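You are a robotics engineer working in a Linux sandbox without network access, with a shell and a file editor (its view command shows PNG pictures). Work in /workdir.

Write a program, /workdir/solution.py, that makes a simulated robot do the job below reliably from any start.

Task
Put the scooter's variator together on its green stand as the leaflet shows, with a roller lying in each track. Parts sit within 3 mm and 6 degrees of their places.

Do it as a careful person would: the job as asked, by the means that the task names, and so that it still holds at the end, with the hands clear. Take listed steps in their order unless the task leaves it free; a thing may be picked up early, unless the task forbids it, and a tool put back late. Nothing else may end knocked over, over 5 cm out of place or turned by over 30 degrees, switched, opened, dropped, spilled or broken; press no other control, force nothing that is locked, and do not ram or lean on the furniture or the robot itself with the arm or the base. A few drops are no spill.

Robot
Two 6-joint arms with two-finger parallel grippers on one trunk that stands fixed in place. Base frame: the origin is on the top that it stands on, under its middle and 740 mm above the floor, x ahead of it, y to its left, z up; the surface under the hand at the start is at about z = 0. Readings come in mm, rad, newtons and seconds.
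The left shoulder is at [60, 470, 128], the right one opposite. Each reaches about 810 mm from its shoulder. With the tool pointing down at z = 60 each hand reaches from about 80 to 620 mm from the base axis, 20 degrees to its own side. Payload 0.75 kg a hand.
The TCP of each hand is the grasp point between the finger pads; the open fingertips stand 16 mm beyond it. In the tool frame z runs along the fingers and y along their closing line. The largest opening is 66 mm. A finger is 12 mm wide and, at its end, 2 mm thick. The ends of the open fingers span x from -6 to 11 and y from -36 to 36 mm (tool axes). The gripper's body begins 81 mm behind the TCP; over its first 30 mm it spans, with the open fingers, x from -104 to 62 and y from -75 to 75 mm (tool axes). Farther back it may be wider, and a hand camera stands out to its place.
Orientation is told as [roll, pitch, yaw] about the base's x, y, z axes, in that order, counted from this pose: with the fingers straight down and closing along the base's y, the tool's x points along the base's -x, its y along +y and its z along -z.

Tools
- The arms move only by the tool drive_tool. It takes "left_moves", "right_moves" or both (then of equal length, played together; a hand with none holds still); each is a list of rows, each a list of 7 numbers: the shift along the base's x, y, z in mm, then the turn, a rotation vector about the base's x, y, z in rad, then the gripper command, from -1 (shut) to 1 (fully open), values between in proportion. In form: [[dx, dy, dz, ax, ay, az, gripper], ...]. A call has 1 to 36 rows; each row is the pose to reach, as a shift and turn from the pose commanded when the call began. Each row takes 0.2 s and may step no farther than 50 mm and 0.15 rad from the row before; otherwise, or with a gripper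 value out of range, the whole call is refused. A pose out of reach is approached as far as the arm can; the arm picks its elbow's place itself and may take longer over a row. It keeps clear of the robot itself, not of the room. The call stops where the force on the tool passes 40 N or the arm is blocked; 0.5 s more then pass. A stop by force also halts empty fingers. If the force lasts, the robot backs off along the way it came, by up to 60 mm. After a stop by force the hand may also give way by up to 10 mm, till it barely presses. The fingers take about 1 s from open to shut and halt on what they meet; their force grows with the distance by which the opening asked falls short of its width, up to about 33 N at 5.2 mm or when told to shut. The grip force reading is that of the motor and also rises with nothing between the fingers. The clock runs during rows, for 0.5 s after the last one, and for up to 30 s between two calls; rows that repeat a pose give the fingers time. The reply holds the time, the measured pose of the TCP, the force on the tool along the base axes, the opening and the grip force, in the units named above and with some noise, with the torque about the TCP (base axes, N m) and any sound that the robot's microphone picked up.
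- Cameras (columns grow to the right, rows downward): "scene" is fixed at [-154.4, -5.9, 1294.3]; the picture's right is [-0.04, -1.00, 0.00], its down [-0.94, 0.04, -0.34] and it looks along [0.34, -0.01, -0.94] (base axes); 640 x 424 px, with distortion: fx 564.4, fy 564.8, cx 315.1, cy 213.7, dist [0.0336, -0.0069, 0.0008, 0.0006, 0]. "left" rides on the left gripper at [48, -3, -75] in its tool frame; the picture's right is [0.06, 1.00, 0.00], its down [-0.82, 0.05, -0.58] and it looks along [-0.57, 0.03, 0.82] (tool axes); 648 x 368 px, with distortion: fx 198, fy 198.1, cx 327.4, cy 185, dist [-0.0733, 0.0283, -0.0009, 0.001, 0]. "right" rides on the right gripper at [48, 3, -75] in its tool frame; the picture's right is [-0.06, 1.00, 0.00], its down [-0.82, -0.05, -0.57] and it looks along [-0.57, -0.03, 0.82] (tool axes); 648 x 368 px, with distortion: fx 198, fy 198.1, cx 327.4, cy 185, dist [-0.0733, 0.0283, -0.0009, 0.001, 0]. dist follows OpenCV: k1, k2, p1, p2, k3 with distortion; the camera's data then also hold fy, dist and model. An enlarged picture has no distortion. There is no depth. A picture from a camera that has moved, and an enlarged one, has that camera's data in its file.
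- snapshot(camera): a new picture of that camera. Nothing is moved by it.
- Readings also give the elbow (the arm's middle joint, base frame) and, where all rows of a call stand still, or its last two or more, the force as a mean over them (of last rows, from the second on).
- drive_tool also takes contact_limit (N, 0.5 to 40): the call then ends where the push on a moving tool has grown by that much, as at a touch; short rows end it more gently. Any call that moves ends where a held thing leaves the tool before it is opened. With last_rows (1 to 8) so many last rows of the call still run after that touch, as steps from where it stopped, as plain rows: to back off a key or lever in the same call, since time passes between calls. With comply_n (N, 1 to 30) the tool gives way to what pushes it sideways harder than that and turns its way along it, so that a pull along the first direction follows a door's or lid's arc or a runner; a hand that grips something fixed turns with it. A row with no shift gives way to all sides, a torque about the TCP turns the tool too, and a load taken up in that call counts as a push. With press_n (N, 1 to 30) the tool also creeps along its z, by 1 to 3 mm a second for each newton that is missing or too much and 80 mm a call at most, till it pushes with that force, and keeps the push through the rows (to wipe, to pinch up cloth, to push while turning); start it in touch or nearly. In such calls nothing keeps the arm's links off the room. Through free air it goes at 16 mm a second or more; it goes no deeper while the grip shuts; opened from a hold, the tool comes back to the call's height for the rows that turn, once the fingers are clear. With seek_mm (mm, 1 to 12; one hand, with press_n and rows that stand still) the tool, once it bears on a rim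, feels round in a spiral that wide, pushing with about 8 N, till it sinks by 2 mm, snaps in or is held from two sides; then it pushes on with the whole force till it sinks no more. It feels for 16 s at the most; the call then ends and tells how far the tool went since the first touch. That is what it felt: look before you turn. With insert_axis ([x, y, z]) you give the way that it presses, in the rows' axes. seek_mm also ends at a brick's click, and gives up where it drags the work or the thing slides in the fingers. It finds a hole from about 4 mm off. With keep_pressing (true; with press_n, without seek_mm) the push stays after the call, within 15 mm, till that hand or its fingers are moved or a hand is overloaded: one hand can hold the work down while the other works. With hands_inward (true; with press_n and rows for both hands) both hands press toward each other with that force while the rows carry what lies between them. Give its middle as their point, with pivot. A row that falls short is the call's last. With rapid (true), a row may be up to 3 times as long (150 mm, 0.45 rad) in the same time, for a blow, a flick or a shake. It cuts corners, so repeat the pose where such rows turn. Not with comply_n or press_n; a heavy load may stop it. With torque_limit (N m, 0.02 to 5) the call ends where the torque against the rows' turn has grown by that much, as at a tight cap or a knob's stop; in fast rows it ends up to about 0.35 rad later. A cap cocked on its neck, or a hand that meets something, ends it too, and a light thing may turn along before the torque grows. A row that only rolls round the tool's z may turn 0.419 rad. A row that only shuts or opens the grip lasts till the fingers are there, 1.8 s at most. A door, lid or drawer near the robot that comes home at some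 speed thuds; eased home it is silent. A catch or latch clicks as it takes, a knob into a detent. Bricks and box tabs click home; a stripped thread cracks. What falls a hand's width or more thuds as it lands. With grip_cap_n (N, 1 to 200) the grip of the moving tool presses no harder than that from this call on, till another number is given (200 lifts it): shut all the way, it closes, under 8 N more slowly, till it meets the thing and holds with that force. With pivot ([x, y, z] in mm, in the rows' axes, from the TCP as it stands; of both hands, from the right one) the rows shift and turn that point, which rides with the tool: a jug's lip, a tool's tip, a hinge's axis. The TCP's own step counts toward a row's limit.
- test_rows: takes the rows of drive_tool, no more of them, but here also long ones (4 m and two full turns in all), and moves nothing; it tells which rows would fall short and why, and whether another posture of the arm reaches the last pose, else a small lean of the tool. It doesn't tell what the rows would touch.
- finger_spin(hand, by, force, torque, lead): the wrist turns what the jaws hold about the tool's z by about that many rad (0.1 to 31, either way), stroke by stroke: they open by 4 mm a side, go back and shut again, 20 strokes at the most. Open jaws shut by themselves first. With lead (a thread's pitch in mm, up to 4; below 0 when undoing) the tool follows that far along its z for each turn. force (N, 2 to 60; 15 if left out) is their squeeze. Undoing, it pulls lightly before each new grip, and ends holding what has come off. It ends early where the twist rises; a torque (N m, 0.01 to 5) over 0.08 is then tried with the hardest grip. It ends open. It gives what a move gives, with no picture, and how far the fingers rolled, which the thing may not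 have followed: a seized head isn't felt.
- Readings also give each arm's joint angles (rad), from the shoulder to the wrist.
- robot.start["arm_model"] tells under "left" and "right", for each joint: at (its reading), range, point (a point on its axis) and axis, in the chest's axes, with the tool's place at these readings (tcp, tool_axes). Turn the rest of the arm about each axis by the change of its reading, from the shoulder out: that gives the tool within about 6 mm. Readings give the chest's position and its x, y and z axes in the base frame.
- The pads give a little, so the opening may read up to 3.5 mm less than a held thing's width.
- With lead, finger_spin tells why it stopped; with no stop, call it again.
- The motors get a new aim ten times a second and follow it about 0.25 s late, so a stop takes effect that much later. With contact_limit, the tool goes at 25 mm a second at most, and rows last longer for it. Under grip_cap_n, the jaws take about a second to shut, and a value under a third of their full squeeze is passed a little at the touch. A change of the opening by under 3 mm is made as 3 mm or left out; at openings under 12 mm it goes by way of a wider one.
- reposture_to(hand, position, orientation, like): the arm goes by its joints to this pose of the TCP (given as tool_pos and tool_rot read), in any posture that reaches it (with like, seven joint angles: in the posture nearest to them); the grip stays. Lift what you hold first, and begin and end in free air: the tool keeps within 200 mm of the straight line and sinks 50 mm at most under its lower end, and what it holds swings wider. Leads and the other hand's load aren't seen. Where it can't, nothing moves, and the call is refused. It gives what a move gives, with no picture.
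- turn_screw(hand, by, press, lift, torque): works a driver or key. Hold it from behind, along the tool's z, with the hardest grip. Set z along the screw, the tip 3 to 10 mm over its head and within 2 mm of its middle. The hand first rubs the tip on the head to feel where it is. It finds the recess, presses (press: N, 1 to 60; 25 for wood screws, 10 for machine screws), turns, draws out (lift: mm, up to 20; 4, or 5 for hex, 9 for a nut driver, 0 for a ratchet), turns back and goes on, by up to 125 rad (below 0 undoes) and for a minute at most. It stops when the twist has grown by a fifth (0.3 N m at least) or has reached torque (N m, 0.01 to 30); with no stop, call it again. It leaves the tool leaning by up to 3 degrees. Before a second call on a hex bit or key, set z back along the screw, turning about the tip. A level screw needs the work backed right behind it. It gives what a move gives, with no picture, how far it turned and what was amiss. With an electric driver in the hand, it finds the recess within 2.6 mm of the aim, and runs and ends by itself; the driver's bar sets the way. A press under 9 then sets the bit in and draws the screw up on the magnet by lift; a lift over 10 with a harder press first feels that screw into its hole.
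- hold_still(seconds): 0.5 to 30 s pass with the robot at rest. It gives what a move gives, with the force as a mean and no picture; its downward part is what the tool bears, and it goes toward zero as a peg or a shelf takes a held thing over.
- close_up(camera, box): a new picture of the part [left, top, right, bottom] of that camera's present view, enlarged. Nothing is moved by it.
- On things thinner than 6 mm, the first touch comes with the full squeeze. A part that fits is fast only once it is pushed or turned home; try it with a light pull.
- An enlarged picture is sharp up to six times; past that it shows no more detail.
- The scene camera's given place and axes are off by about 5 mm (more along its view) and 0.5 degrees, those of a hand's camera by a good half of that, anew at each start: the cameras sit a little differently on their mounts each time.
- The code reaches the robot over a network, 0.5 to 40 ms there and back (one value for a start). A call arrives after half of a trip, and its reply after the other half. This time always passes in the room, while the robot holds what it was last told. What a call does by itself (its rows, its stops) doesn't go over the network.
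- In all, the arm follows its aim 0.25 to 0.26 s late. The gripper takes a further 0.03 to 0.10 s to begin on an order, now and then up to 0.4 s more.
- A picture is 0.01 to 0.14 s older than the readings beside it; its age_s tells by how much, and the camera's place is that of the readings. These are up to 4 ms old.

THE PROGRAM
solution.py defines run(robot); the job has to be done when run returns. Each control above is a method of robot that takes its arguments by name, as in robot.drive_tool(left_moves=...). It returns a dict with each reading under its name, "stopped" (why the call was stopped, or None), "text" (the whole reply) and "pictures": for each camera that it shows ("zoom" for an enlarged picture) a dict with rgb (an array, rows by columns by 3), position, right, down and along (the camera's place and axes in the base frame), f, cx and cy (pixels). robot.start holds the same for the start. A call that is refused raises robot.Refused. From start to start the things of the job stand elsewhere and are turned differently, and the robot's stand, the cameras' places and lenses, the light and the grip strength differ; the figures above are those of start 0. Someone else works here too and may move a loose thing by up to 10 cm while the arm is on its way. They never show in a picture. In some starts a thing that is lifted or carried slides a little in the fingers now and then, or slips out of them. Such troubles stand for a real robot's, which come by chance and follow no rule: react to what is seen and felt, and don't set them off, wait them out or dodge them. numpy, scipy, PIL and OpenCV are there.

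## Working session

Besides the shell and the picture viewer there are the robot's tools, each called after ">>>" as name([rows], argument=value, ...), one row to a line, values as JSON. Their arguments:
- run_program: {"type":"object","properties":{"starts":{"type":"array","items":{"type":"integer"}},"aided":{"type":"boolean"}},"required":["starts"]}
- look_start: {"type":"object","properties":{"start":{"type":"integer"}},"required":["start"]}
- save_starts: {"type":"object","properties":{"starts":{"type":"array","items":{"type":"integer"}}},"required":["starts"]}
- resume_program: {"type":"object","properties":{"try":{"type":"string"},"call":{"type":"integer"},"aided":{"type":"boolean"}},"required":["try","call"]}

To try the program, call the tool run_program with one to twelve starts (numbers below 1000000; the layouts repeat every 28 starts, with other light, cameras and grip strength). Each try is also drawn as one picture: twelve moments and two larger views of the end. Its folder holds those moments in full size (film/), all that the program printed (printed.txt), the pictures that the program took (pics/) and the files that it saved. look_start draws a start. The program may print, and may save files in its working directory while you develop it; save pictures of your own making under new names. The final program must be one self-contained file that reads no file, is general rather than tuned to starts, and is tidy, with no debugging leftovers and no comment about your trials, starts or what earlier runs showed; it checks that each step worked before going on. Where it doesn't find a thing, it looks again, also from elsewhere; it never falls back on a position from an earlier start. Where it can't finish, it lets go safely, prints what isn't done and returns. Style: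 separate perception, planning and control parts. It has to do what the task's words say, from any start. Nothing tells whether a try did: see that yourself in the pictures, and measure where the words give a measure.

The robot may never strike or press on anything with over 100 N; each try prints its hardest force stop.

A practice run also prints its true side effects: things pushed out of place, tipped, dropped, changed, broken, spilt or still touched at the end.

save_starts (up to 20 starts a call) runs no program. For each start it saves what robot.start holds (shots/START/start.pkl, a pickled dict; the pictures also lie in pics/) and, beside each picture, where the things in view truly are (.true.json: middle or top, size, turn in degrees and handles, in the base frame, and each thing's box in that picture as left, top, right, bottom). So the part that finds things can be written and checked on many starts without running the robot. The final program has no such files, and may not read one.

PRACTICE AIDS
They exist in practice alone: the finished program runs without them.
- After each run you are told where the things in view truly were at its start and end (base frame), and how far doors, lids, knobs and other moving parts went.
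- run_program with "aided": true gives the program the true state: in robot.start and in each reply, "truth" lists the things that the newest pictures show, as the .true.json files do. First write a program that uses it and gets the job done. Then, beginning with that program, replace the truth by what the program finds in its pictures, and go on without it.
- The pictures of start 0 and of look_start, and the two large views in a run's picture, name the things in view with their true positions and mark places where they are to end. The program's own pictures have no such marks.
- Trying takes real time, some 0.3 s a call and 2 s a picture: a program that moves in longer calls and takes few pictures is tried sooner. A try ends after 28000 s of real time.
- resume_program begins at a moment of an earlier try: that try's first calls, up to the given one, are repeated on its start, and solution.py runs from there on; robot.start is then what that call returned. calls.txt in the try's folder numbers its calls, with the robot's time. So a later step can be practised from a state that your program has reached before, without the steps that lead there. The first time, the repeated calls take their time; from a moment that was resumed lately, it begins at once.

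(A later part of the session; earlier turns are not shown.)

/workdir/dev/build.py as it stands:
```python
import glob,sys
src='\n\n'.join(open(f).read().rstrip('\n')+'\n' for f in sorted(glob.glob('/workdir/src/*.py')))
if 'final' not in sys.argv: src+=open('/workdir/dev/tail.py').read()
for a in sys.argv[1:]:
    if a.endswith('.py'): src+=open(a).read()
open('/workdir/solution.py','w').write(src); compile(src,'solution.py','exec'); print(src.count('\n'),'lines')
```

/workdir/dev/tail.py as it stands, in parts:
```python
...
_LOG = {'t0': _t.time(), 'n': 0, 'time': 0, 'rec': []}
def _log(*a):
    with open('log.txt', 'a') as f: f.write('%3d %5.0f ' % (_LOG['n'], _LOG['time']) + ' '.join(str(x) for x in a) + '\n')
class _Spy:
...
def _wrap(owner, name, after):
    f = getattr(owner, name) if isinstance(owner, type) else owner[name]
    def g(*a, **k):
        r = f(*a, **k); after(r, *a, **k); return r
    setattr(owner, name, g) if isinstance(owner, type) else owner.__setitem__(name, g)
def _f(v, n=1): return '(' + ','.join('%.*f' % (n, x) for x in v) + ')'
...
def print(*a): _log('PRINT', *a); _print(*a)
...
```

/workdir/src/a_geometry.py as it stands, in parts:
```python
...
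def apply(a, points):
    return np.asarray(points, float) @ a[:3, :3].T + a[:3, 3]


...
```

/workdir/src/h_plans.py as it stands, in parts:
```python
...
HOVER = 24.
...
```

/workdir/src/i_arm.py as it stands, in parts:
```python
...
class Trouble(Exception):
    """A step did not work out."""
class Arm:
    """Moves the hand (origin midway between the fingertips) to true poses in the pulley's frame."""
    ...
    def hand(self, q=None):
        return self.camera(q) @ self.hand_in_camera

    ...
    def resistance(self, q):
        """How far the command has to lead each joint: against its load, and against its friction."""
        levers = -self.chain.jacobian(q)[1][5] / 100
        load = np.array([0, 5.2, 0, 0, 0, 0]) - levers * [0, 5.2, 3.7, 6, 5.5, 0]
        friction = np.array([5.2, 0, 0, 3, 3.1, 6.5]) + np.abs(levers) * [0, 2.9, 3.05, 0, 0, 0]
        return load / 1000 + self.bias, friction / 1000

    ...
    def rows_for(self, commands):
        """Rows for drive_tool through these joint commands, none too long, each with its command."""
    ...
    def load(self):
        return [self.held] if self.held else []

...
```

>>> run_program(starts=[321,322,323,324,325,326,327,328,329,330,331,332])

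```text
start 321: the program ran to its end; ended at 625 s after 407 calls; force stops 0; side effects: none; picture: runs/048_start321/film.png
truly, at the start (base frame, mm): pulley boss middle [304.0, 1.0, 29.0], turned -115.0 degrees; roller weight middle [290.0, -256.0, 18.0], turned -76.0 degrees; roller weight middle [183.0, -107.0, 7.0], turned -76.0 degrees; roller weight middle [284.0, 151.0, 18.0], turned -178.0 degrees; roller weight middle [215.0, 51.0, 18.0], turned 102.0 degrees; roller weight middle [271.0, 108.0, 18.0], turned 30.0 degrees; roller weight middle [319.0, 154.0, 18.0], turned 91.0 degrees; slide piece middle [450.0, -246.0, 17.0], turned 103.0 degrees; slide piece middle [410.0, 233.0, 8.0], turned -120.0 degrees; slide piece middle [435.0, 125.0, 17.0], turned 150.0 degrees; ramp plate middle [310.0, -345.0, 23.0], turned -90.0 degrees; thrust collar middle [381.0, -305.0, 13.0], turned -19.0 degrees; variator pulley middle [325.0, -130.0, 47.0], turned -90.0 degrees; variator job board middle [340.0, -130.0, 15.0], turned -90.0 degrees; leaflet middle [632.0, -154.0, 133.0], turned -90.0 degrees
truly, at the end (base frame, mm): pulley boss middle [325.0, -130.0, 44.0], turned -118.0 degrees; roller weight middle [350.0, -130.0, 54.0], turned -180.0 degrees; roller weight middle [313.0, -151.0, 54.0], turned 60.0 degrees; roller weight middle [313.0, -108.0, 54.0], turned 120.0 degrees; roller weight middle [301.0, -130.0, 54.0], turned 0.0 degrees; roller weight middle [337.0, -151.0, 54.0], turned 119.0 degrees; slide piece middle [356.0, -112.0, 62.0], turned 30.0 degrees; slide piece middle [325.0, -165.0, 62.0], turned -90.0 degrees; slide piece middle [294.0, -112.0, 62.0], turned 150.0 degrees; ramp plate middle [325.0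, -130.0, 69.0], turned -90.0 degrees; thrust collar middle [325.0, -130.0, 78.0], turned 13.0 degrees; yellow cloth middle [304.0, -628.0, 20.0], its own corners [[371.0, -530.0, 1.0], [299.0, -591.0, 1.0], [166.0, -629.0, 1.0], [406.0, -703.0, 1.0]], 32% lying open; variator pulley middle [325.0, -130.0, 47.0], turned -90.0 degrees; variator job board middle [340.0, -130.0, 15.0], turned -90.0 degrees; leaflet middle [632.0, -154.0, 133.0], turned -90.0 degrees
Setback: a slide is not where it was
The variator is put together.

start 322: the program ran to its end; ended at 676 s after 455 calls; force stops 0; side effects: none; picture: runs/048_start322/film.png
truly, at the start (base frame, mm): pulley boss middle [155.0, -262.0, 19.0], turned 58.0 degrees; roller weight middle [183.0, -82.0, 9.0], turned 115.0 degrees; roller weight middle [126.0, 98.0, 9.0], turned -16.0 degrees; roller weight middle [280.0, 146.0, 18.0], turned -114.0 degrees; roller weight middle [185.0, 73.0, 9.0], turned 178.0 degrees; roller weight middle [315.0, 65.0, 18.0], turned -90.0 degrees; roller weight middle [342.0, 155.0, 18.0], turned 34.0 degrees; slide piece middle [451.0, -40.0, 17.0], turned -39.0 degrees; slide piece middle [442.0, 255.0, 8.0], turned -120.0 degrees; slide piece middle [484.0, 124.0, 6.0], turned -100.0 degrees; ramp plate middle [310.0, -345.0, 23.0], turned -90.0 degrees; thrust collar middle [410.0, -291.0, 13.0], turned 52.0 degrees; variator pulley middle [325.0, -130.0, 47.0], turned -90.0 degrees; variator job board middle [340.0, -130.0, 15.0], turned -90.0 degrees; leaflet middle [613.0, -152.0, 133.0], turned -87.0 degrees
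truly, at the end (base frame, mm): pulley boss middle [325.0, -130.0, 44.0], turned 32.0 degrees; roller weight middle [350.0, -130.0, 54.0], turned 0.0 degrees; roller weight middle [301.0, -130.0, 54.0], turned 180.0 degrees; roller weight middle [312.0, -152.0, 54.0], turned -120.0 degrees; roller weight middle [336.0, -109.0, 54.0], turned -120.0 degrees; roller weight middle [312.0, -109.0, 54.0], turned -60.0 degrees; roller weight middle [338.0, -152.0, 54.0], turned 120.0 degrees; slide piece middle [356.0, -112.0, 62.0], turned 30.0 degrees; slide piece middle [325.0, -166.0, 62.0], turned -90.0 degrees; slide piece middle [294.0, -113.0, 62.0], turned 151.0 degrees; ramp plate middle [325.0, -130.0, 69.0], turned -90.0 degrees; thrust collar middle [325.0, -130.0, 78.0], turned 81.0 degrees; yellow cloth middle [304.0, -628.0, 20.0], its own corners [[371.0, -530.0, 1.0], [299.0, -591.0, 1.0], [166.0, -629.0, 1.0], [406.0, -703.0, 1.0]], 32% lying open; variator pulley middle [325.0, -130.0, 47.0], turned -90.0 degrees; variator job board middle [340.0, -130.0, 15.0], turned -90.0 degrees; leaflet middle [613.0, -152.0, 133.0], turned -87.0 degrees
Setback: a roller is not where it was
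The variator is put together.

start 323: the program ran to its end; ended at 573 s after 388 calls; force stops 0; side effects: none; picture: runs/048_start323/film.png
truly, at the start (base frame, mm): pulley boss middle [103.0, -96.0, 19.0], turned 137.0 degrees; roller weight middle [216.0, -140.0, 18.0], turned -22.0 degrees; roller weight middle [208.0, -242.0, 18.0], turned 51.0 degrees; roller weight middle [250.0, 125.0, 18.0], turned -90.0 degrees; roller weight middle [217.0, 24.0, 18.0], turned -160.0 degrees; roller weight middle [290.0, 55.0, 18.0], turned -66.0 degrees; roller weight middle [208.0, 135.0, 18.0], turned -108.0 degrees; slide piece middle [371.0, -20.0, 17.0], turned -163.0 degrees; slide piece middle [371.0, 128.0, 17.0], turned 65.0 degrees; slide piece middle [509.0, 183.0, 8.0], turned 39.0 degrees; ramp plate middle [310.0, -345.0, 23.0], turned -90.0 degrees; thrust collar middle [451.0, -109.0, 13.0], turned 80.0 degrees; variator pulley middle [325.0, -130.0, 47.0], turned -90.0 degrees; variator job board middle [340.0, -130.0, 15.0], turned -90.0 degrees; leaflet middle [612.0, -71.0, 133.0], turned -95.0 degrees
truly, at the end (base frame, mm): roller weight middle [337.0, -108.0, 54.0], turned 60.0 degrees; roller weight middle [349.0, -130.0, 54.0], turned 0.0 degrees; roller weight middle [312.0, -151.0, 54.0], turned -120.0 degrees; roller weight middle [313.0, -108.0, 54.0], turned -60.0 degrees; roller weight middle [300.0, -130.0, 54.0], turned 0.0 degrees; roller weight middle [337.0, -151.0, 54.0], turned -61.0 degrees; slide piece middle [356.0, -112.0, 62.0], turned 30.0 degrees; slide piece middle [294.0, -112.0, 62.0], turned 150.0 degrees; slide piece middle [325.0, -166.0, 62.0], turned -90.0 degrees; ramp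 plate middle [325.0, -129.0, 69.0], turned -90.0 degrees; thrust collar middle [325.0, -130.0, 78.0], turned 108.0 degrees; yellow cloth middle [304.0, -627.0, 20.0], its own corners [[372.0, -530.0, 1.0], [299.0, -591.0, 1.0], [166.0, -629.0, 1.0], [406.0, -703.0, 1.0]], 32% lying open; variator pulley middle [325.0, -130.0, 47.0], turned -90.0 degrees; variator job board middle [340.0, -130.0, 15.0], turned -90.0 degrees
Setback: there is no way to take a roller
The variator is put together.

start 324: the program ran to its end; ended at 557 s after 369 calls; force stops 0; side effects: none; picture: runs/048_start324/film.png
truly, at the start (base frame, mm): pulley boss middle [134.0, -76.0, 19.0], turned -175.0 degrees; roller weight middle [99.0, 13.0, 9.0], turned 89.0 degrees; roller weight middle [229.0, -142.0, 18.0], turned 32.0 degrees; roller weight middle [227.0, 85.0, 18.0], turned 103.0 degrees; roller weight middle [230.0, -248.0, 18.0], turned -10.0 degrees; roller weight middle [292.0, -69.0, 18.0], turned -142.0 degrees; roller weight middle [280.0, 106.0, 18.0], turned -176.0 degrees; slide piece middle [463.0, -217.0, 17.0], turned -151.0 degrees; slide piece middle [379.0, 92.0, 17.0], turned -41.0 degrees; slide piece middle [377.0, 165.0, 8.0], turned -24.0 degrees; ramp plate middle [310.0, -395.0, 23.0], turned -90.0 degrees; thrust collar middle [425.0, -273.0, 13.0], turned -179.0 degrees; variator pulley middle [325.0, -180.0, 47.0], turned -90.0 degrees; variator job board middle [340.0, -180.0, 15.0], turned -90.0 degrees; leaflet middle [619.0, -233.0, 133.0], turned -92.0 degrees
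truly, at the end (base frame, mm): roller weight middle [337.0, -159.0, 54.0], turned 60.0 degrees; roller weight middle [312.0, -201.0, 54.0], turned 60.0 degrees; roller weight middle [350.0, -180.0, 54.0], turned 0.0 degrees; roller weight middle [313.0, -159.0, 54.0], turned -59.0 degrees; roller weight middle [338.0, -202.0, 54.0], turned 120.0 degrees; slide piece middle [356.0, -162.0, 62.0], turned 30.0 degrees; slide piece middle [295.0, -162.0, 62.0], turned 150.0 degrees; slide piece middle [325.0, -216.0, 62.0], turned -90.0 degrees; ramp plate middle [325.0, -180.0, 69.0], turned -90.0 degrees; thrust collar middle [325.0, -180.0, 78.0], turned -150.0 degrees; variator pulley middle [325.0, -180.0, 47.0], turned -90.0 degrees; variator job board middle [340.0, -180.0, 15.0], turned -90.0 degrees; yellow cloth middle [304.0, -678.0, 20.0], its own corners [[371.0, -580.0, 1.0], [299.0, -641.0, 1.0], [166.0, -679.0, 1.0], [406.0, -753.0, 1.0]], 32% lying open; leaflet middle [619.0, -233.0, 133.0], turned -92.0 degrees
The variator is put together.

start 325: the program ran to its end; ended at 608 s after 399 calls; force stops 0; side effects: none; picture: runs/048_start325/film.png
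truly, at the start (base frame, mm): pulley boss middle [284.0, -66.0, 28.0], turned -9.0 degrees; roller weight middle [183.0, -41.0, 9.0], turned -69.0 degrees; roller weight middle [229.0, -258.0, 18.0], turned 136.0 degrees; roller weight middle [325.0, 139.0, 9.0], turned -177.0 degrees; roller weight middle [215.0, -202.0, 18.0], turned -35.0 degrees; roller weight middle [265.0, 13.0, 18.0], turned 165.0 degrees; roller weight middle [312.0, 108.0, 18.0], turned -102.0 degrees; slide piece middle [428.0, -86.0, 17.0], turned -113.0 degrees; slide piece middle [387.0, 51.0, 17.0], turned 31.0 degrees; slide piece middle [428.0, 79.0, 17.0], turned -62.0 degrees; ramp plate middle [310.0, -395.0, 23.0], turned -90.0 degrees; thrust collar middle [423.0, -292.0, 13.0], turned 75.0 degrees; variator pulley middle [325.0, -180.0, 47.0], turned -90.0 degrees; variator job board middle [340.0, -180.0, 15.0], turned -90.0 degrees; leaflet middle [622.0, -93.0, 133.0], turned -91.0 degrees
truly, at the end (base frame, mm): pulley boss middle [325.0, -180.0, 44.0], turned -10.0 degrees; roller weight middle [313.0, -159.0, 54.0], turned -60.0 degrees; roller weight middle [350.0, -180.0, 54.0], turned 0.0 degrees; roller weight middle [337.0, -201.0, 54.0], turned 121.0 degrees; roller weight middle [337.0, -159.0, 54.0], turned 60.0 degrees; roller weight middle [301.0, -180.0, 54.0], turned 0.0 degrees; roller weight middle [313.0, -200.0, 54.0], turned -120.0 degrees; slide piece middle [356.0, -162.0, 62.0], turned 30.0 degrees; slide piece middle [294.0, -162.0, 62.0], turned 150.0 degrees; slide piece middle [325.0, -216.0, 62.0], turned -91.0 degrees; ramp plate middle [325.0, -180.0, 69.0], turned -91.0 degrees; thrust collar middle [325.0, -180.0, 78.0], turned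 105.0 degrees; variator pulley middle [325.0, -180.0, 47.0], turned -90.0 degrees; variator job board middle [340.0, -180.0, 15.0], turned -90.0 degrees; yellow cloth middle [304.0, -677.0, 20.0], its own corners [[372.0, -580.0, 1.0], [300.0, -641.0, 1.0], [166.0, -679.0, 1.0], [406.0, -753.0, 1.0]], 32% lying open
Setback: a slide is not where it was
The variator is put together.

start 326: the program ran to its end; ended at 619 s after 401 calls; force stops 0; side effects: none; picture: runs/048_start326/film.png
truly, at the start (base frame, mm): pulley boss middle [214.0, -93.0, 28.0], turned 89.0 degrees; roller weight middle [283.0, -29.0, 18.0], turned 115.0 degrees; roller weight middle [210.0, -245.0, 18.0], turned 158.0 degrees; roller weight middle [283.0, 67.0, 18.0], turned -38.0 degrees; roller weight middle [213.0, -3.0, 18.0], turned 121.0 degrees; roller weight middle [245.0, 47.0, 18.0], turned 87.0 degrees; roller weight middle [320.0, 102.0, 18.0], turned 138.0 degrees; slide piece middle [492.0, -86.0, 6.0], turned 177.0 degrees; slide piece middle [470.0, -1.0, 17.0], turned -153.0 degrees; slide piece middle [363.0, 65.0, 17.0], turned 85.0 degrees; ramp plate middle [310.0, -395.0, 23.0], turned -90.0 degrees; thrust collar middle [463.0, -331.0, 13.0], turned 145.0 degrees; variator pulley middle [325.0, -180.0, 47.0], turned -90.0 degrees; variator job board middle [340.0, -180.0, 15.0], turned -90.0 degrees; leaflet middle [611.0, -193.0, 133.0], turned -92.0 degrees
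truly, at the end (base frame, mm): pulley boss middle [325.0, -180.0, 44.0], turned 86.0 degrees; roller weight middle [313.0, -159.0, 54.0], turned 120.0 degrees; roller weight middle [350.0, -180.0, 54.0], turned -180.0 degrees; roller weight middle [312.0, -202.0, 54.0], turned -120.0 degrees; roller weight middle [337.0, -159.0, 54.0], turned 60.0 degrees; roller weight middle [301.0, -180.0, 54.0], turned 0.0 degrees; roller weight middle [337.0, -202.0, 54.0], turned 120.0 degrees; slide piece middle [356.0, -162.0, 62.0], turned 30.0 degrees; slide piece middle [325.0, -215.0, 62.0], turned -90.0 degrees; slide piece middle [295.0, -162.0, 62.0], turned 150.0 degrees; ramp plate middle [325.0, -180.0, 69.0], turned -91.0 degrees; thrust collar middle [325.0, -180.0, 78.0], turned 142.0 degrees; variator pulley middle [325.0, -180.0, 47.0], turned -90.0 degrees; variator job board middle [340.0, -180.0, 15.0], turned -90.0 degrees; yellow cloth middle [304.0, -677.0, 20.0], its own corners [[372.0, -580.0, 1.0], [300.0, -641.0, 1.0], [166.0, -679.0, 1.0], [406.0, -753.0, 1.0]], 32% lying open; leaflet middle [611.0, -193.0, 133.0], turned -92.0 degrees
The variator is put together.

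start 327: the program ran to its end; ended at 775 s after 494 calls; force stops 0; side effects: none; picture: runs/048_start327/film.png
truly, at the start (base frame, mm): pulley boss middle [124.0, -150.0, 19.0], turned -36.0 degrees; roller weight middle [247.0, -188.0, 18.0], turned -89.0 degrees; roller weight middle [167.0, 118.0, 9.0], turned 116.0 degrees; roller weight middle [223.0, 177.0, 18.0], turned -168.0 degrees; roller weight middle [288.0, -207.0, 18.0], turned -97.0 degrees; roller weight middle [212.0, 141.0, 18.0], turned -117.0 degrees; roller weight middle [232.0, 207.0, 18.0], turned 177.0 degrees; slide piece middle [429.0, -198.0, 17.0], turned 92.0 degrees; slide piece middle [382.0, 153.0, 17.0], turned 134.0 degrees; slide piece middle [463.0, 126.0, 17.0], turned -173.0 degrees; ramp plate middle [310.0, -295.0, 23.0], turned -90.0 degrees; thrust collar middle [448.0, -133.0, 13.0], turned -55.0 degrees; variator pulley middle [325.0, -80.0, 47.0], turned -90.0 degrees; variator job board middle [340.0, -80.0, 15.0], turned -90.0 degrees; leaflet middle [614.0, -62.0, 133.0], turned -93.0 degrees
truly, at the end (base frame, mm): roller weight middle [350.0, -80.0, 54.0], turned -180.0 degrees; roller weight middle [313.0, -58.0, 54.0], turned 120.0 degrees; roller weight middle [313.0, -101.0, 54.0], turned -120.0 degrees; roller weight middle [337.0, -58.0, 54.0], turned -120.0 degrees; roller weight middle [300.0, -80.0, 54.0], turned 180.0 degrees; roller weight middle [338.0, -102.0, 54.0], turned 120.0 degrees; slide piece middle [356.0, -63.0, 62.0], turned 30.0 degrees; slide piece middle [294.0, -63.0, 62.0], turned 150.0 degrees; slide piece middle [325.0, -115.0, 62.0], turned -89.0 degrees; ramp plate middle [325.0, -80.0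, 69.0], turned -89.0 degrees; thrust collar middle [325.0, -80.0, 78.0], turned -28.0 degrees; yellow cloth middle [304.0, -578.0, 20.0], its own corners [[371.0, -480.0, 1.0], [299.0, -541.0, 1.0], [166.0, -579.0, 1.0], [406.0, -653.0, 1.0]], 32% lying open; variator pulley middle [325.0, -80.0, 47.0], turned -90.0 degrees; variator job board middle [340.0, -80.0, 15.0], turned -90.0 degrees
Setback: the right arm was stopped: stopped in row 10 (right hand): the held thing left the tool; the commanded pose is now the measured one
Setback: the fingers do not get round a plate
Setback: a plate is not where it was
The variator is put together.

start 328: the program ran to its end; ended at 618 s after 410 calls; force stops 0; side effects: none; picture: runs/048_start328/film.png
truly, at the start (base frame, mm): pulley boss middle [84.0, -30.0, 19.0], turned -77.0 degrees; roller weight middle [46.0, 65.0, 9.0], turned -149.0 degrees; roller weight middle [156.0, 91.0, 18.0], turned -89.0 degrees; roller weight middle [249.0, 207.0, 18.0], turned -165.0 degrees; roller weight middle [159.0, -172.0, 18.0], turned 25.0 degrees; roller weight middle [112.0, 33.0, 9.0], turned -51.0 degrees; roller weight middle [170.0, 193.0, 18.0], turned -168.0 degrees; slide piece middle [405.0, -74.0, 17.0], turned 176.0 degrees; slide piece middle [421.0, 104.0, 17.0], turned -62.0 degrees; slide piece middle [369.0, 82.0, 17.0], turned 157.0 degrees; ramp plate middle [260.0, -295.0, 23.0], turned -90.0 degrees; thrust collar middle [405.0, -219.0, 13.0], turned 28.0 degrees; variator pulley middle [275.0, -80.0, 47.0], turned -90.0 degrees; variator job board middle [290.0, -80.0, 15.0], turned -90.0 degrees; leaflet middle [552.0, -25.0, 133.0], turned -93.0 degrees
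truly, at the end (base frame, mm): roller weight middle [250.0, -80.0, 54.0], turned -180.0 degrees; roller weight middle [287.0, -101.0, 54.0], turned -60.0 degrees; roller weight middle [300.0, -80.0, 54.0], turned 0.0 degrees; roller weight middle [287.0, -58.0, 54.0], turned -120.0 degrees; roller weight middle [262.0, -102.0, 54.0], turned -120.0 degrees; slide piece middle [306.0, -62.0, 62.0], turned 30.0 degrees; slide piece middle [275.0, -115.0, 62.0], turned -90.0 degrees; slide piece middle [244.0, -62.0, 62.0], turned 150.0 degrees; ramp plate middle [275.0, -79.0, 69.0], turned -90.0 degrees; thrust collar middle [275.0, -80.0, 78.0], turned 56.0 degrees; yellow cloth middle [254.0, -577.0, 20.0], its own corners [[322.0, -480.0, 1.0], [249.0, -541.0, 1.0], [116.0, -579.0, 1.0], [356.0, -653.0, 1.0]], 32% lying open; variator pulley middle [275.0, -80.0, 47.0], turned -90.0 degrees; variator job board middle [290.0, -80.0, 15.0], turned -90.0 degrees
The variator is put together.

start 329: the program ran to its end; ended at 672 s after 434 calls; force stops 0; side effects: none; picture: runs/048_start329/film.png
truly, at the start (base frame, mm): pulley boss middle [173.0, -40.0, 10.0], turned -90.0 degrees; roller weight middle [210.0, -177.0, 18.0], turned -44.0 degrees; roller weight middle [186.0, 7.0, 7.0], turned 126.0 degrees; roller weight middle [294.0, 157.0, 18.0], turned 149.0 degrees; roller weight middle [133.0, -195.0, 9.0], turned -105.0 degrees; roller weight middle [292.0, -23.0, 18.0], turned -106.0 degrees; roller weight middle [254.0, 157.0, 18.0], turned 65.0 degrees; slide piece middle [349.0, -255.0, 17.0], turned 69.0 degrees; slide piece middle [488.0, 191.0, 8.0], turned -140.0 degrees; slide piece middle [385.0, 218.0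, 8.0], turned 147.0 degrees; ramp plate middle [310.0, -345.0, 23.0], turned -90.0 degrees; thrust collar middle [455.0, -192.0, 13.0], turned 92.0 degrees; variator pulley middle [325.0, -130.0, 47.0], turned -90.0 degrees; variator job board middle [340.0, -130.0, 15.0], turned -90.0 degrees; leaflet middle [611.0, -164.0, 133.0], turned -95.0 degrees
truly, at the end (base frame, mm): roller weight middle [337.0, -108.0, 54.0], turned -120.0 degrees; roller weight middle [312.0, -108.0, 54.0], turned -60.0 degrees; roller weight middle [337.0, -151.0, 54.0], turned -60.0 degrees; roller weight middle [301.0, -130.0, 54.0], turned -180.0 degrees; roller weight middle [312.0, -151.0, 54.0], turned 60.0 degrees; slide piece middle [356.0, -112.0, 62.0], turned 30.0 degrees; slide piece middle [325.0, -165.0, 62.0], turned -90.0 degrees; slide piece middle [294.0, -112.0, 62.0], turned 150.0 degrees; ramp plate middle [325.0, -129.0, 69.0], turned -90.0 degrees; thrust collar middle [325.0, -130.0, 78.0], turned 120.0 degrees; yellow cloth middle [304.0, -627.0, 20.0], its own corners [[372.0, -530.0, 1.0], [299.0, -591.0, 1.0], [166.0, -629.0, 1.0], [406.0, -703.0, 1.0]], 32% lying open; variator pulley middle [325.0, -130.0, 47.0], turned -90.0 degrees; variator job board middle [340.0, -130.0, 15.0], turned -90.0 degrees; leaflet middle [611.0, -164.0, 133.0], turned -95.0 degrees
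The variator is put together.

start 330: the program ran to its end; ended at 586 s after 389 calls; force stops 0; side effects: none; picture: runs/048_start330/film.png
truly, at the start (base frame, mm): pulley boss middle [170.0, -96.0, 11.0], turned 90.0 degrees; roller weight middle [124.0, -288.0, 9.0], turned 165.0 degrees; roller weight middle [277.0, -5.0, 18.0], turned -9.0 degrees; roller weight middle [177.0, 101.0, 9.0], turned 8.0 degrees; roller weight middle [214.0, -145.0, 18.0], turned 152.0 degrees; roller weight middle [234.0, -291.0, 18.0], turned 158.0 degrees; roller weight middle [309.0, 98.0, 18.0], turned 88.0 degrees; slide piece middle [439.0, -160.0, 17.0], turned 1.0 degrees; slide piece middle [423.0, 37.0, 17.0], turned -132.0 degrees; slide piece middle [387.0, 187.0, 8.0], turned -100.0 degrees; ramp plate middle [310.0, -395.0, 23.0], turned -90.0 degrees; thrust collar middle [439.0, -297.0, 13.0], turned -176.0 degrees; variator pulley middle [325.0, -180.0, 47.0], turned -90.0 degrees; variator job board middle [340.0, -180.0, 15.0], turned -90.0 degrees; leaflet middle [607.0, -116.0, 133.0], turned -86.0 degrees
truly, at the end (base frame, mm): pulley boss middle [325.0, -180.0, 44.0], turned 114.0 degrees; roller weight middle [300.0, -180.0, 54.0], turned 179.0 degrees; roller weight middle [313.0, -201.0, 54.0], turned -120.0 degrees; roller weight middle [313.0, -159.0, 54.0], turned 120.0 degrees; roller weight middle [337.0, -158.0, 54.0], turned -120.0 degrees; roller weight middle [338.0, -202.0, 54.0], turned 120.0 degrees; slide piece middle [355.0, -163.0, 62.0], turned 30.0 degrees; slide piece middle [294.0, -162.0, 62.0], turned 150.0 degrees; slide piece middle [325.0, -215.0, 62.0], turned -90.0 degrees; ramp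 plate middle [325.0, -180.0, 69.0], turned -90.0 degrees; thrust collar middle [325.0, -180.0, 78.0], turned -149.0 degrees; variator pulley middle [325.0, -180.0, 47.0], turned -90.0 degrees; variator job board middle [340.0, -180.0, 15.0], turned -90.0 degrees; yellow cloth middle [304.0, -678.0, 20.0], its own corners [[371.0, -580.0, 1.0], [299.0, -641.0, 1.0], [166.0, -679.0, 1.0], [406.0, -753.0, 1.0]], 32% lying open; leaflet middle [607.0, -116.0, 133.0], turned -86.0 degrees
The variator is put together.

start 331: the program ran to its end; ended at 688 s after 435 calls; force stops 0; side effects: none; picture: runs/048_start331/film.png
truly, at the start (base frame, mm): pulley boss middle [179.0, -210.0, 11.0], turned 90.0 degrees; roller weight middle [123.0, 15.0, 9.0], turned -72.0 degrees; roller weight middle [129.0, -81.0, 9.0], turned -33.0 degrees; roller weight middle [183.0, 175.0, 7.0], turned 114.0 degrees; roller weight middle [217.0, -75.0, 18.0], turned 170.0 degrees; roller weight middle [162.0, 60.0, 9.0], turned 38.0 degrees; roller weight middle [291.0, 174.0, 18.0], turned -180.0 degrees; slide piece middle [430.0, -199.0, 17.0], turned 20.0 degrees; slide piece middle [404.0, 85.0, 17.0], turned -91.0 degrees; slide piece middle [467.0, 207.0, 17.0], turned -32.0 degrees; ramp plate middle [310.0, -295.0, 23.0], turned -90.0 degrees; thrust collar middle [441.0, -24.0, 13.0], turned -13.0 degrees; variator pulley middle [325.0, -80.0, 47.0], turned -90.0 degrees; variator job board middle [340.0, -80.0, 15.0], turned -90.0 degrees; leaflet middle [609.0, -14.0, 133.0], turned -89.0 degrees
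truly, at the end (base frame, mm): pulley boss middle [325.0, -80.0, 44.0], turned 146.0 degrees; roller weight middle [313.0, -59.0, 54.0], turned -60.0 degrees; roller weight middle [350.0, -80.0, 54.0], turned 180.0 degrees; roller weight middle [313.0, -101.0, 54.0], turned 60.0 degrees; roller weight middle [337.0, -58.0, 54.0], turned -120.0 degrees; roller weight middle [301.0, -80.0, 54.0], turned 0.0 degrees; roller weight middle [337.0, -101.0, 54.0], turned -60.0 degrees; slide piece middle [355.0, -62.0, 62.0], turned 30.0 degrees; slide piece middle [294.0, -62.0, 62.0], turned 150.0 degrees; slide piece middle [325.0, -115.0, 62.0], turned -90.0 degrees; ramp plate middle [325.0, -80.0, 69.0], turned -90.0 degrees; thrust collar middle [325.0, -80.0, 78.0], turned -10.0 degrees; yellow cloth middle [304.0, -578.0, 20.0], its own corners [[371.0, -480.0, 1.0], [299.0, -541.0, 1.0], [166.0, -579.0, 1.0], [406.0, -653.0, 1.0]], 32% lying open; variator pulley middle [325.0, -80.0, 47.0], turned -90.0 degrees; variator job board middle [340.0, -80.0, 15.0], turned -90.0 degrees
The variator is put together.

start 332: the program ran to its end; ended at 505 s after 356 calls; force stops 0; side effects: none; picture: runs/048_start332/film.png
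truly, at the start (base frame, mm): pulley boss middle [224.0, -55.0, 28.0], turned -77.0 degrees; roller weight middle [143.0, -19.0, 9.0], turned 160.0 degrees; roller weight middle [173.0, -189.0, 9.0], turned 70.0 degrees; roller weight middle [345.0, 84.0, 18.0], turned -76.0 degrees; roller weight middle [131.0, -281.0, 9.0], turned -174.0 degrees; roller weight middle [170.0, -69.0, 9.0], turned 33.0 degrees; roller weight middle [215.0, 93.0, 18.0], turned -146.0 degrees; slide piece middle [447.0, -243.0, 17.0], turned -130.0 degrees; slide piece middle [518.0, 80.0, 8.0], turned 139.0 degrees; slide piece middle [477.0, 177.0, 8.0], turned -99.0 degrees; ramp plate middle [310.0, -395.0, 23.0], turned -90.0 degrees; thrust collar middle [369.0, -39.0, 13.0], turned -148.0 degrees; variator pulley middle [325.0, -180.0, 47.0], turned -90.0 degrees; variator job board middle [340.0, -180.0, 15.0], turned -90.0 degrees; leaflet middle [613.0, -238.0, 133.0], turned -94.0 degrees
truly, at the end (base frame, mm): pulley boss middle [325.0, -180.0, 44.0], turned -102.0 degrees; roller weight middle [300.0, -181.0, 54.0], turned 0.0 degrees; roller weight middle [337.0, -159.0, 54.0], turned 60.0 degrees; roller weight middle [337.0, -202.0, 54.0], turned -60.0 degrees; roller weight middle [349.0, -181.0, 54.0], turned 180.0 degrees; roller weight middle [313.0, -160.0, 54.0], turned 119.0 degrees; roller weight middle [312.0, -201.0, 54.0], turned -120.0 degrees; slide piece middle [356.0, -162.0, 62.0], turned 30.0 degrees; slide piece middle [294.0, -163.0, 62.0], turned 150.0 degrees; slide piece middle [325.0, -215.0, 62.0], turned -90.0 degrees; ramp plate middle [324.0, -180.0, 69.0], turned -91.0 degrees; thrust collar middle [325.0, -180.0, 78.0], turned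 -147.0 degrees; variator pulley middle [325.0, -180.0, 47.0], turned -90.0 degrees; variator job board middle [340.0, -180.0, 15.0], turned -90.0 degrees; yellow cloth middle [304.0, -678.0, 20.0], its own corners [[371.0, -580.0, 1.0], [299.0, -641.0, 1.0], [166.0, -679.0, 1.0], [406.0, -753.0, 1.0]], 32% lying open; leaflet middle [613.0, -238.0, 133.0], turned -94.0 degrees
The variator is put together.
```

```bash
cd /workdir && cat dev/lg.sh; n=$(grep -n "PLAN plate" runs/048_start327/log.txt | head -1 | cut -d: -f1); tail -n +$n runs/048_start327/log.txt | grep -v " seat \| pulley (\| trim \| down " | cut -c1-170 | head -70; echo; grep -B8 -A12 "no way to take" runs/048_start323/log.txt | cut -c1-170; grep "rec roller" runs/048_start323/log.txt | cut -c1-150
```

```text
#!/bin/bash
# lg.sh RUN [from to] : compact log
f=/workdir/runs/$1/log.txt
awk -v a=${2:-0} -v b=${3:-99999} '$1+0>=a && $1+0<=b' $f | sed 's/  */ /g' | grep -v "${X:-^$}" | cut -c1-${W:-130}
373   555 PLAN plate right lean 0 open 34 cost 0.15 tips (-18,-214,22) spot False way 2
375   561 hov plate (-18,-214,18) -> (-16.4,-214.8,18.0) z(0.0,0.0,1.0) yaw 0 fit 0.81 988 col 0.80
375   561 PLAN plate right lean 0 open 34 cost 0.01 tips (-16,-215,22) spot False way 1
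376   566  align (-0.5,-0.3,-0.0) -0.9 (-0.1,-0.1,0.1)
377   568  lower (-0.5,-0.2,0.2) z 22.4 F (0,2,-1)
378   569  grip 0.0 -> 22.4
380   573 STOPPED stopped in row 10 (right hand): the held thing left the tool; the commanded pose is now the measured one
380   573 PRINT Setback: the right arm was stopped: stopped in row 10 (right hand): the held thing left the tool; the commanded pose is now the measured one
385   578  grip 66.0 -> 66.1
387   578 rec plate (-10,-57,20) -> None fit 0.12 319 col 0.00
387   578 stray plate (-14,-59,42) -> None fit 0.23 305 col 0.80
391   584 rec plate (-46,15,20) -> None fit 0.00 0 col 0.00
391   584 stray plate (-38,6,42) -> None fit 0.47 363 col 0.80
397   591 stray plate (0,-0,63) -> None fit 0.42 524 col 0.80
398   591 stray plate (28,-0,63) -> None fit 0.26 408 col 0.00
399   591 stray plate (14,24,63) -> None fit 0.21 414 col 0.00
400   591 stray plate (-14,24,63) -> None fit 0.24 263 col 0.80
401   591 stray plate (-28,-0,63) -> None fit 0.25 299 col 0.00
402   591 stray plate (-14,-24,63) -> None fit 0.31 386 col 0.00
403   591 stray plate (14,-24,63) -> None fit 0.25 487 col 0.00
409   617 stray plate (-1,-0,63) -> None fit 0.53 1057 col 0.80
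410   617 stray plate (27,-0,63) -> None fit 0.36 186 col 0.00
411   617 stray plate (13,24,63) -> None fit 0.27 453 col 0.00
412   617 stray plate (-15,24,63) -> None fit 0.45 618 col 0.00
413   617 stray plate (-29,-0,63) -> None fit 0.35 393 col 0.80
414   617 stray plate (-15,-25,63) -> None fit 0.27 559 col 0.80
415   617 stray plate (13,-25,63) -> None fit 0.40 194 col 0.80
421   646 stray plate (-1,-1,62) -> (-5.7,-7.0,84.1) z(0.2,0.3,-0.9) fit 0.79 807 col 0.80
422   646 stray plate (27,-1,62) -> None fit 0.47 510 col 0.80
423   646 stray plate (13,24,62) -> None fit 0.21 235 col 0.00
424   646 stray plate (-15,24,62) -> None fit 0.30 120 col 0.00
425   646 stray plate (-29,-1,62) -> None fit 0.32 360 col 0.00
426   646 stray plate (-15,-25,62) -> None fit 0.29 635 col 0.80
427   646 stray plate (13,-25,62) -> None fit 0.46 420 col 0.80
428   646 PLAN plate right lean 0 open 34 cost 0.17 tips (-4,-4,76) spot (-5,-127,9) way 2
430   674 hovstray plate (-6,-7,84) -> (-5.7,-7.2,84.1) z(0.2,0.3,-0.9) fit 0.87 607 col 0.00
430   674 PLAN plate right lean 0 open 34 cost 0.06 tips (-4,-5,76) spot (-5,-127,9) way 2
430   674  align (0.4,-0.0,0.0) 0.6 (0.1,0.2,-0.0)
431   678  lower (2.8,3.1,10.0) z 86.0 F (-1,-1,6)
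431   678 PRINT Setback: the fingers do not get round a plate
436   683  grip 66.0 -> 66.1
438   683 rec plate (-18,-51,20) -> None fit 0.23 371 col 0.00
438   683 stray plate (-22,-54,42) -> None fit 0.31 328 col 0.80
442   689 rec plate (-46,25,20) -> None fit 0.00 0 col 0.00
442   689 stray plate (-38,14,42) -> None fit 0.45 251 col 0.80
448   696 stray plate (-1,-1,62) -> None fit 0.46 681 col 0.80
449   696 stray plate (27,-0,62) -> (5.1,-2.2,63.2) z(0.4,-0.1,-0.9) fit 0.60 383 col 0.80
450   696 stray plate (13,24,62) -> None fit 0.27 518 col 0.80
451   696 stray plate (-15,24,62) -> None fit 0.29 497 col 0.80
452   696 stray plate (-29,-1,62) -> None fit 0.32 267 col 0.80
453   696 stray plate (-15,-25,62) -> None fit 0.36 205 col 0.80
454   696 stray plate (13,-25,62) -> None fit 0.26 376 col 0.80
455   696 PLAN plate right lean 0 open 29 cost 17.72 tips (9,-3,55) spot (-5,-127,9) way 2
457   724 hovstray plate (5,-2,63) -> None fit 0.32 226 col 0.00
457   724 PRINT Setback: a plate is not where it was
462   732  grip 66.0 -> 66.1
471   738 PLAN collar right lean 0 open 36 cost 0.06 tips (121,-53,12) spot False way 2
473   742 hov collar (121,-53,13) -> (122.2,-53.3,13.8) z(0.0,0.0,1.0) yaw 2 fit 0.84 1071 col 0.92
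473   742 PLAN collar right lean 0 open 36 cost 0.01 tips (122,-53,13) spot False way 1
474   746  align (-0.8,0.1,0.1) 0.1 (0.4,0.0,-0.1)
475   749  lower (-0.6,-0.6,-1.4) z 11.4 F (-3,-2,-1)
476   750  grip 0.0 -> 24.1
479   754 held collar d(-0.9,0.0,-0.8) turn(0.4,-0.2,-0.5) w 24.1 best 0.88
482   757 held collar d(0.0,-0.0,-0.0) turn(0.0,0.0,-0.1) w 24.1 best 0.88
486   766  align (-0.2,-0.3,0.0) 6.4 (0.3,-0.1,-0.1)
487   768  dip (1.3,0.8,0.7) z 81.4 F (0,0,-2)
488   769  lower (1.2,0.6,1.4) z 77.2 F (-1,-1,-1)
489   769 held@ collar d(0.0,0.0,0.0) turn(-0.0,0.1,-0.1) w 24.1 best 0.83
489   769  HOME collar True
490   771  grip 30.0 -> 30.0

189   248  trim (-0.31,0.21,0.03)
189   248  align (-0.4,0.1,0.0) 6.4 (0.1,0.1,-0.0)
190   250  dip (-0.5,-1.0,0.0) z 59.3 F (0,-1,-1)
191   250 held@ roller d(0.1,-0.0,-0.1) turn(0.2,1.4,0.1) w 12.8 best 0.87
191   250  HOME roller True
192   251  grip 16.4 -> 16.7
194   253  pulley (1.1,0.3,0.2) 0.0 0.73 454
195   253 seat roller True (0.4,1.1,0.4) (0.1,-0.1,-0.3) best 0.91 n 381
195   253 PRINT Setback: there is no way to take a roller
202   262 rec roller (-117,267,14) -> (-117.6,262.9,13.6) z(1.0,-0.3,0.0) yaw -88 fit 0.55 426 col 0.99
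204   266 PLAN roller right lean 20 open 25 cost 1.00 tips (-118,262,16) spot False way 1
205   271  down (-2.5,-1.3,-0.0) bias (0,1,-2,0,-3,0)
206   271 hov roller (-118,263,14) -> (-115.7,262.8,16.7) z(-0.9,0.3,-0.0) yaw 56 fit 0.74 619 col 0.97
207   271 PLAN roller right lean 20 open 25 cost 0.53 tips (-116,262,19) spot False way 1
208   274  down (1.1,-0.1,0.0) bias (0,2,-3,0,-1,0)
209   277  trim (-0.49,-1.27,0.02)
209   277  align (-0.5,-1.2,0.0) 1.0 (0.5,0.0,-0.0)
210   280  lower (1.1,1.2,2.5) z 22.0 F (-1,-9,-1)
211   281  dip (1.9,1.6,2.7) z 20.6 F (-2,-11,-1)
212   284  trim (-0.21,-0.50,-0.01)
213   285  grip 0.0 -> 12.8
 23    21 rec roller (-33,182,14) -> (-35.1,183.3,17.4) z(0.9,0.4,0.1) yaw 18 fit 0.53 356 col 0.95
 24    21 rec roller (-75,251,14) -> (-76.1,251.5,18.5) z(1.0,0.0,-0.0) yaw -173 fit 0.75 276 col 0.97
 25    21 rec roller (-120,261,14) -> (-120.5,269.3,8.8) z(-1.0,0.3,-0.0) yaw -18 fit 0.59 324 col 0.90
 26    21 rec roller (-113,155,14) -> (-108.8,153.4,16.6) z(-0.3,0.9,0.0) yaw 108 fit 0.61 407 col 0.95
 27    21 rec roller (136,19,14) -> None fit 0.29 265 col 0.00
 28    21 rec roller (117,21,14) -> None fit 0.35 239 col 0.00
 36    27 rec roller (-105,-11,14) -> (-108.3,-10.4,18.2) z(0.4,0.9,0.1) yaw -10 fit 0.63 372 col 0.97
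 37    27 rec roller (-121,-116,14) -> (-116.6,-112.8,20.1) z(-0.8,0.6,-0.0) yaw -119 fit 0.66 365 col 0.96
202   262 rec roller (-117,267,14) -> (-117.6,262.9,13.6) z(1.0,-0.3,0.0) yaw -88 fit 0.55 426 col 0.99
```

```bash
cd /workdir && cat dev/x_drop.py; for f in runs/0{23,27,28,32,36,40,42,43,44,46,48}_start*/log.txt; do if grep -q "held thing left" $f; then n=$(grep -n "STOPPED.*held thing left" $f | head -1 | cut -d: -f1); p=$(head -n $n $f | grep PLAN | tail -1 | awk '{print $4,$5,$(NF-2)}'); g=$(head -n $n $f | grep " grip 0.0" | tail -1 | awk '{print $1}'); s=$(sed -n ${n}p $f | awk '{print $1,$7}'); echo $(echo $f | cut -d/ -f2) $p grip@$g stop@$s n=$(grep -c "STOPPED.*held thing left" $f) $(grep PRINT $f | tail -1 | cut -c16-60); fi; done
```

```text
# ---- fault injection (dev only): the fingers let go somewhere on the way, to exercise the recovery ----
_X = {'carry': 0, 'plan': None, 'phase': None}
_send0, _pick0, _carry0, _insert0 = Arm.send, Job.pick, Job.carry, Job.insert
def _x_setup(arm):
    if _X['plan'] is None:
        rng = _X['rng'] = np.random.default_rng(int(abs(arm.robot.start['right_tool_pos'][0] * 10 + arm.robot.start['pictures']['scene']['position'][0] * 1000)) + _SALT)
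        seats = [0] * _P[0] + list(rng.choice(np.arange(1, 7), _P[1], replace=False)) + list(rng.choice([7, 8, 9], _P[2], replace=False)) + [10] * _P[3] + [11] * _P[4]
        _X['plan'] = [int(k) for k in seats]
        _log('INJECT plan', _X['plan'])
def _x_carry(job, arm, hover):
    _x_setup(arm); _X['carry'] += 1
    mode, k = None, min(job.scene.vacant())
    if hover[2, 3] > 80 and k in _X['plan']: _X['plan'].remove(k); mode = 'late' if k in (0, 10, 11) or _X['rng'].random() < 0.6 else 'insert'
    _X['phase'] = mode if mode in ('carry', 'late') else None
    _carry0(job, arm, hover)
    _X['phase'] = mode if mode == 'insert' else None
def _x_send(arm, commands):
    if arm.held and _X['phase'] and len(commands) > 2:
        rows = arm.rows_for(commands); rng = _X['rng']
        lo = max(len(rows) - 11, 1) if _X['phase'] == 'late' else 1
        k = int(rng.integers(lo, max(len(rows) - (9 if arm.held.kind in ('boss', 'plate', 'collar') else 2), lo + 1))); _X['phase'] = None
        _send0(arm, rows[:k])
        _log('INJECT drop', arm.held.kind, _f((arm.hand() @ arm.held.pose)[:3, 3], 0))
        arm.opening = arm.grasp.width + 6; _send0(arm, [arm.command, arm.command])
        arm.opening = 0; _send0(arm, [arm.command])
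        arm.command = arm.q + arm.resistance(arm.q)[0]
        raise Trouble('the held thing left the tool (injected)')
    _send0(arm, commands)
Job.carry, Arm.send = _x_carry, _x_send
_SALT, _P = 1, (2, 0, 1, 2, 2)
027_start220 collar right False grip@367 stop@369 5 n=1 The variator is put together.
036_start257 boss right False grip@67 stop@68 3 n=2 The variator is put together.
040_start260 boss right False grip@64 stop@66 9 n=1 The variator is put together.
040_start279 boss right False grip@96 stop@98 5 n=3 The variator is put together.
043_start270 boss right False grip@60 stop@62 8 n=1 The variator is put together.
043_start276 plate right False grip@345 stop@347 12 n=1 Not done; still to be fitted: plate, collar
044_start283 plate right False grip@360 stop@368 3 n=1 The variator is put together.
046_start302 boss right (-1,-128,9) grip@61 stop@62 3 n=1 The variator is put together.
048_start327 plate right False grip@378 stop@380 10 n=1 The variator is put together.
```

```bash
cd /workdir && cat > dev/x_drop2.py <<'E'


# ---- fault injection (dev only): the fingers let go at a random row of lifting and carrying ----
_X = {'left': None, 'rows': None}
_send0, _lift0 = Arm.send, Arm.lift
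def _x_lift(arm, by):
    if _X['left'] is None:
        _X['rng'] = np.random.default_rng(int(abs(arm.robot.start['right_tool_pos'][0] * 10 + arm.robot.start['pictures']['scene']['position'][0] * 1000)) + _SALT)
        _X['left'] = dict(_P)
    if arm.held and _X['rows'] is None and _X['left'].get(arm.held.kind, 0) > 0 and by == HOVER + 10:
        _X['rows'] = int(_X['rng'].integers(3, 26)); _X['kind'] = arm.held.kind
    _lift0(arm, by)
def _x_send(arm, commands):
    if not arm.held: _X['rows'] = None
    if arm.held and _X['rows'] is not None:
        rows = arm.rows_for(commands); k = _X['rows']
        if k <= len(rows):
            _X['rows'] = None; _X['left'][arm.held.kind] -= 1
            opening = arm.grasp.width + 7
            if k > 2: _send0(arm, rows[:k - 2])
            _log('INJECT drop', arm.held.kind, _f((arm.hand() @ arm.held.pose)[:3, 3], 0))
            arm.opening = opening; _send0(arm, rows[max(k - 2, 0):k] + [rows[k - 1]])
            arm.opening = 0; _send0(arm, [arm.command])
            arm.command = arm.q + arm.resistance(arm.q)[0]
            raise Trouble('the held thing left the tool (injected)')
        _X['rows'] -= len(rows)
    _send0(arm, commands)
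Arm.lift, Arm.send = _x_lift, _x_send
_SALT, _P = 5, dict(boss=2, plate=2, collar=2)
_truth_seen = {}
_get0 = _Spy.__getattr__
def _x_get(s, n):
    g = _get0(s, n)
    def h(**k):
        r = g(**k)
        for t in r.get('truth') or []:
            name = t.get('name', '?')
            if any(w in name for w in ('boss', 'plate', 'collar')) and n != 'drive_tool':
                m = np.array(t.get('middle', t.get('top')), float)
                if np.linalg.norm(m - _truth_seen.get(name, np.zeros(3))) > 2 and not (_LOG.get('job') and any(a.held for a in _LOG['job'].arms)):
                    _truth_seen[name] = m
                    _log('   TRUE', name, _f(apply(_LOG['job'].calibration.base, m), 0) if _LOG.get('job') else m, {k: v for k, v in t.items() if 'tilt' in k or 'lean' in k})
        return r
    return h
_Spy.__getattr__ = _x_get
_wrap(Scout, '__init__', lambda r, job, robot: _LOG.__setitem__('job', job))
E
python dev/build.py dev/x_drop2.py; python -c "
import json,glob
f=sorted(glob.glob('shots/*/pics/*.true.json')+glob.glob('shots/*/*.true.json'))[0]; d=json.load(open(f)); print(str(d)[:600])"
```

```text
2182 lines
{'time_s': 0.0, 'things': [{'name': 'pulley boss', 'centre': [300.0, -215.0, 28.0], 'size': [21.0, 21.0, 38.0], 'yaw': -115.0, 'tilt': 0, 'foot_top_z': [9.0, 47.0], 'box': [-9, 63, 62, 89]}, {'name': 'roller weight', 'centre': [125.0, -47.0, 9.0], 'size': [18.0, 14.0, 18.0], 'yaw': -105.0, 'tilt': 0, 'foot_top_z': [0.0, 18.0], 'box': [31, -187, 93, -111]}, {'name': 'roller weight', 'centre': [213.0, -59.0, 18.0], 'size': [18.0, 14.0, 18.0], 'yaw': 28.0, 'tilt': 11, 'foot_top_z': [7.0, 28.0], 'box': [111, -7, 140, 20]}, {'name': 'roller weight', 'centre': [228.0, 179.0, 18.0], 'size': [18.0, 14
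```

```bash
cd /workdir && sed -i "s/m = np.array(t.get('middle', t.get('top')), float)/m = np.array(t['centre'], float)/" dev/x_drop2.py && python dev/build.py dev/x_drop2.py && python -c "import ast;ast.parse(open('solution.py').read())"
```

```text
2182 lines
```

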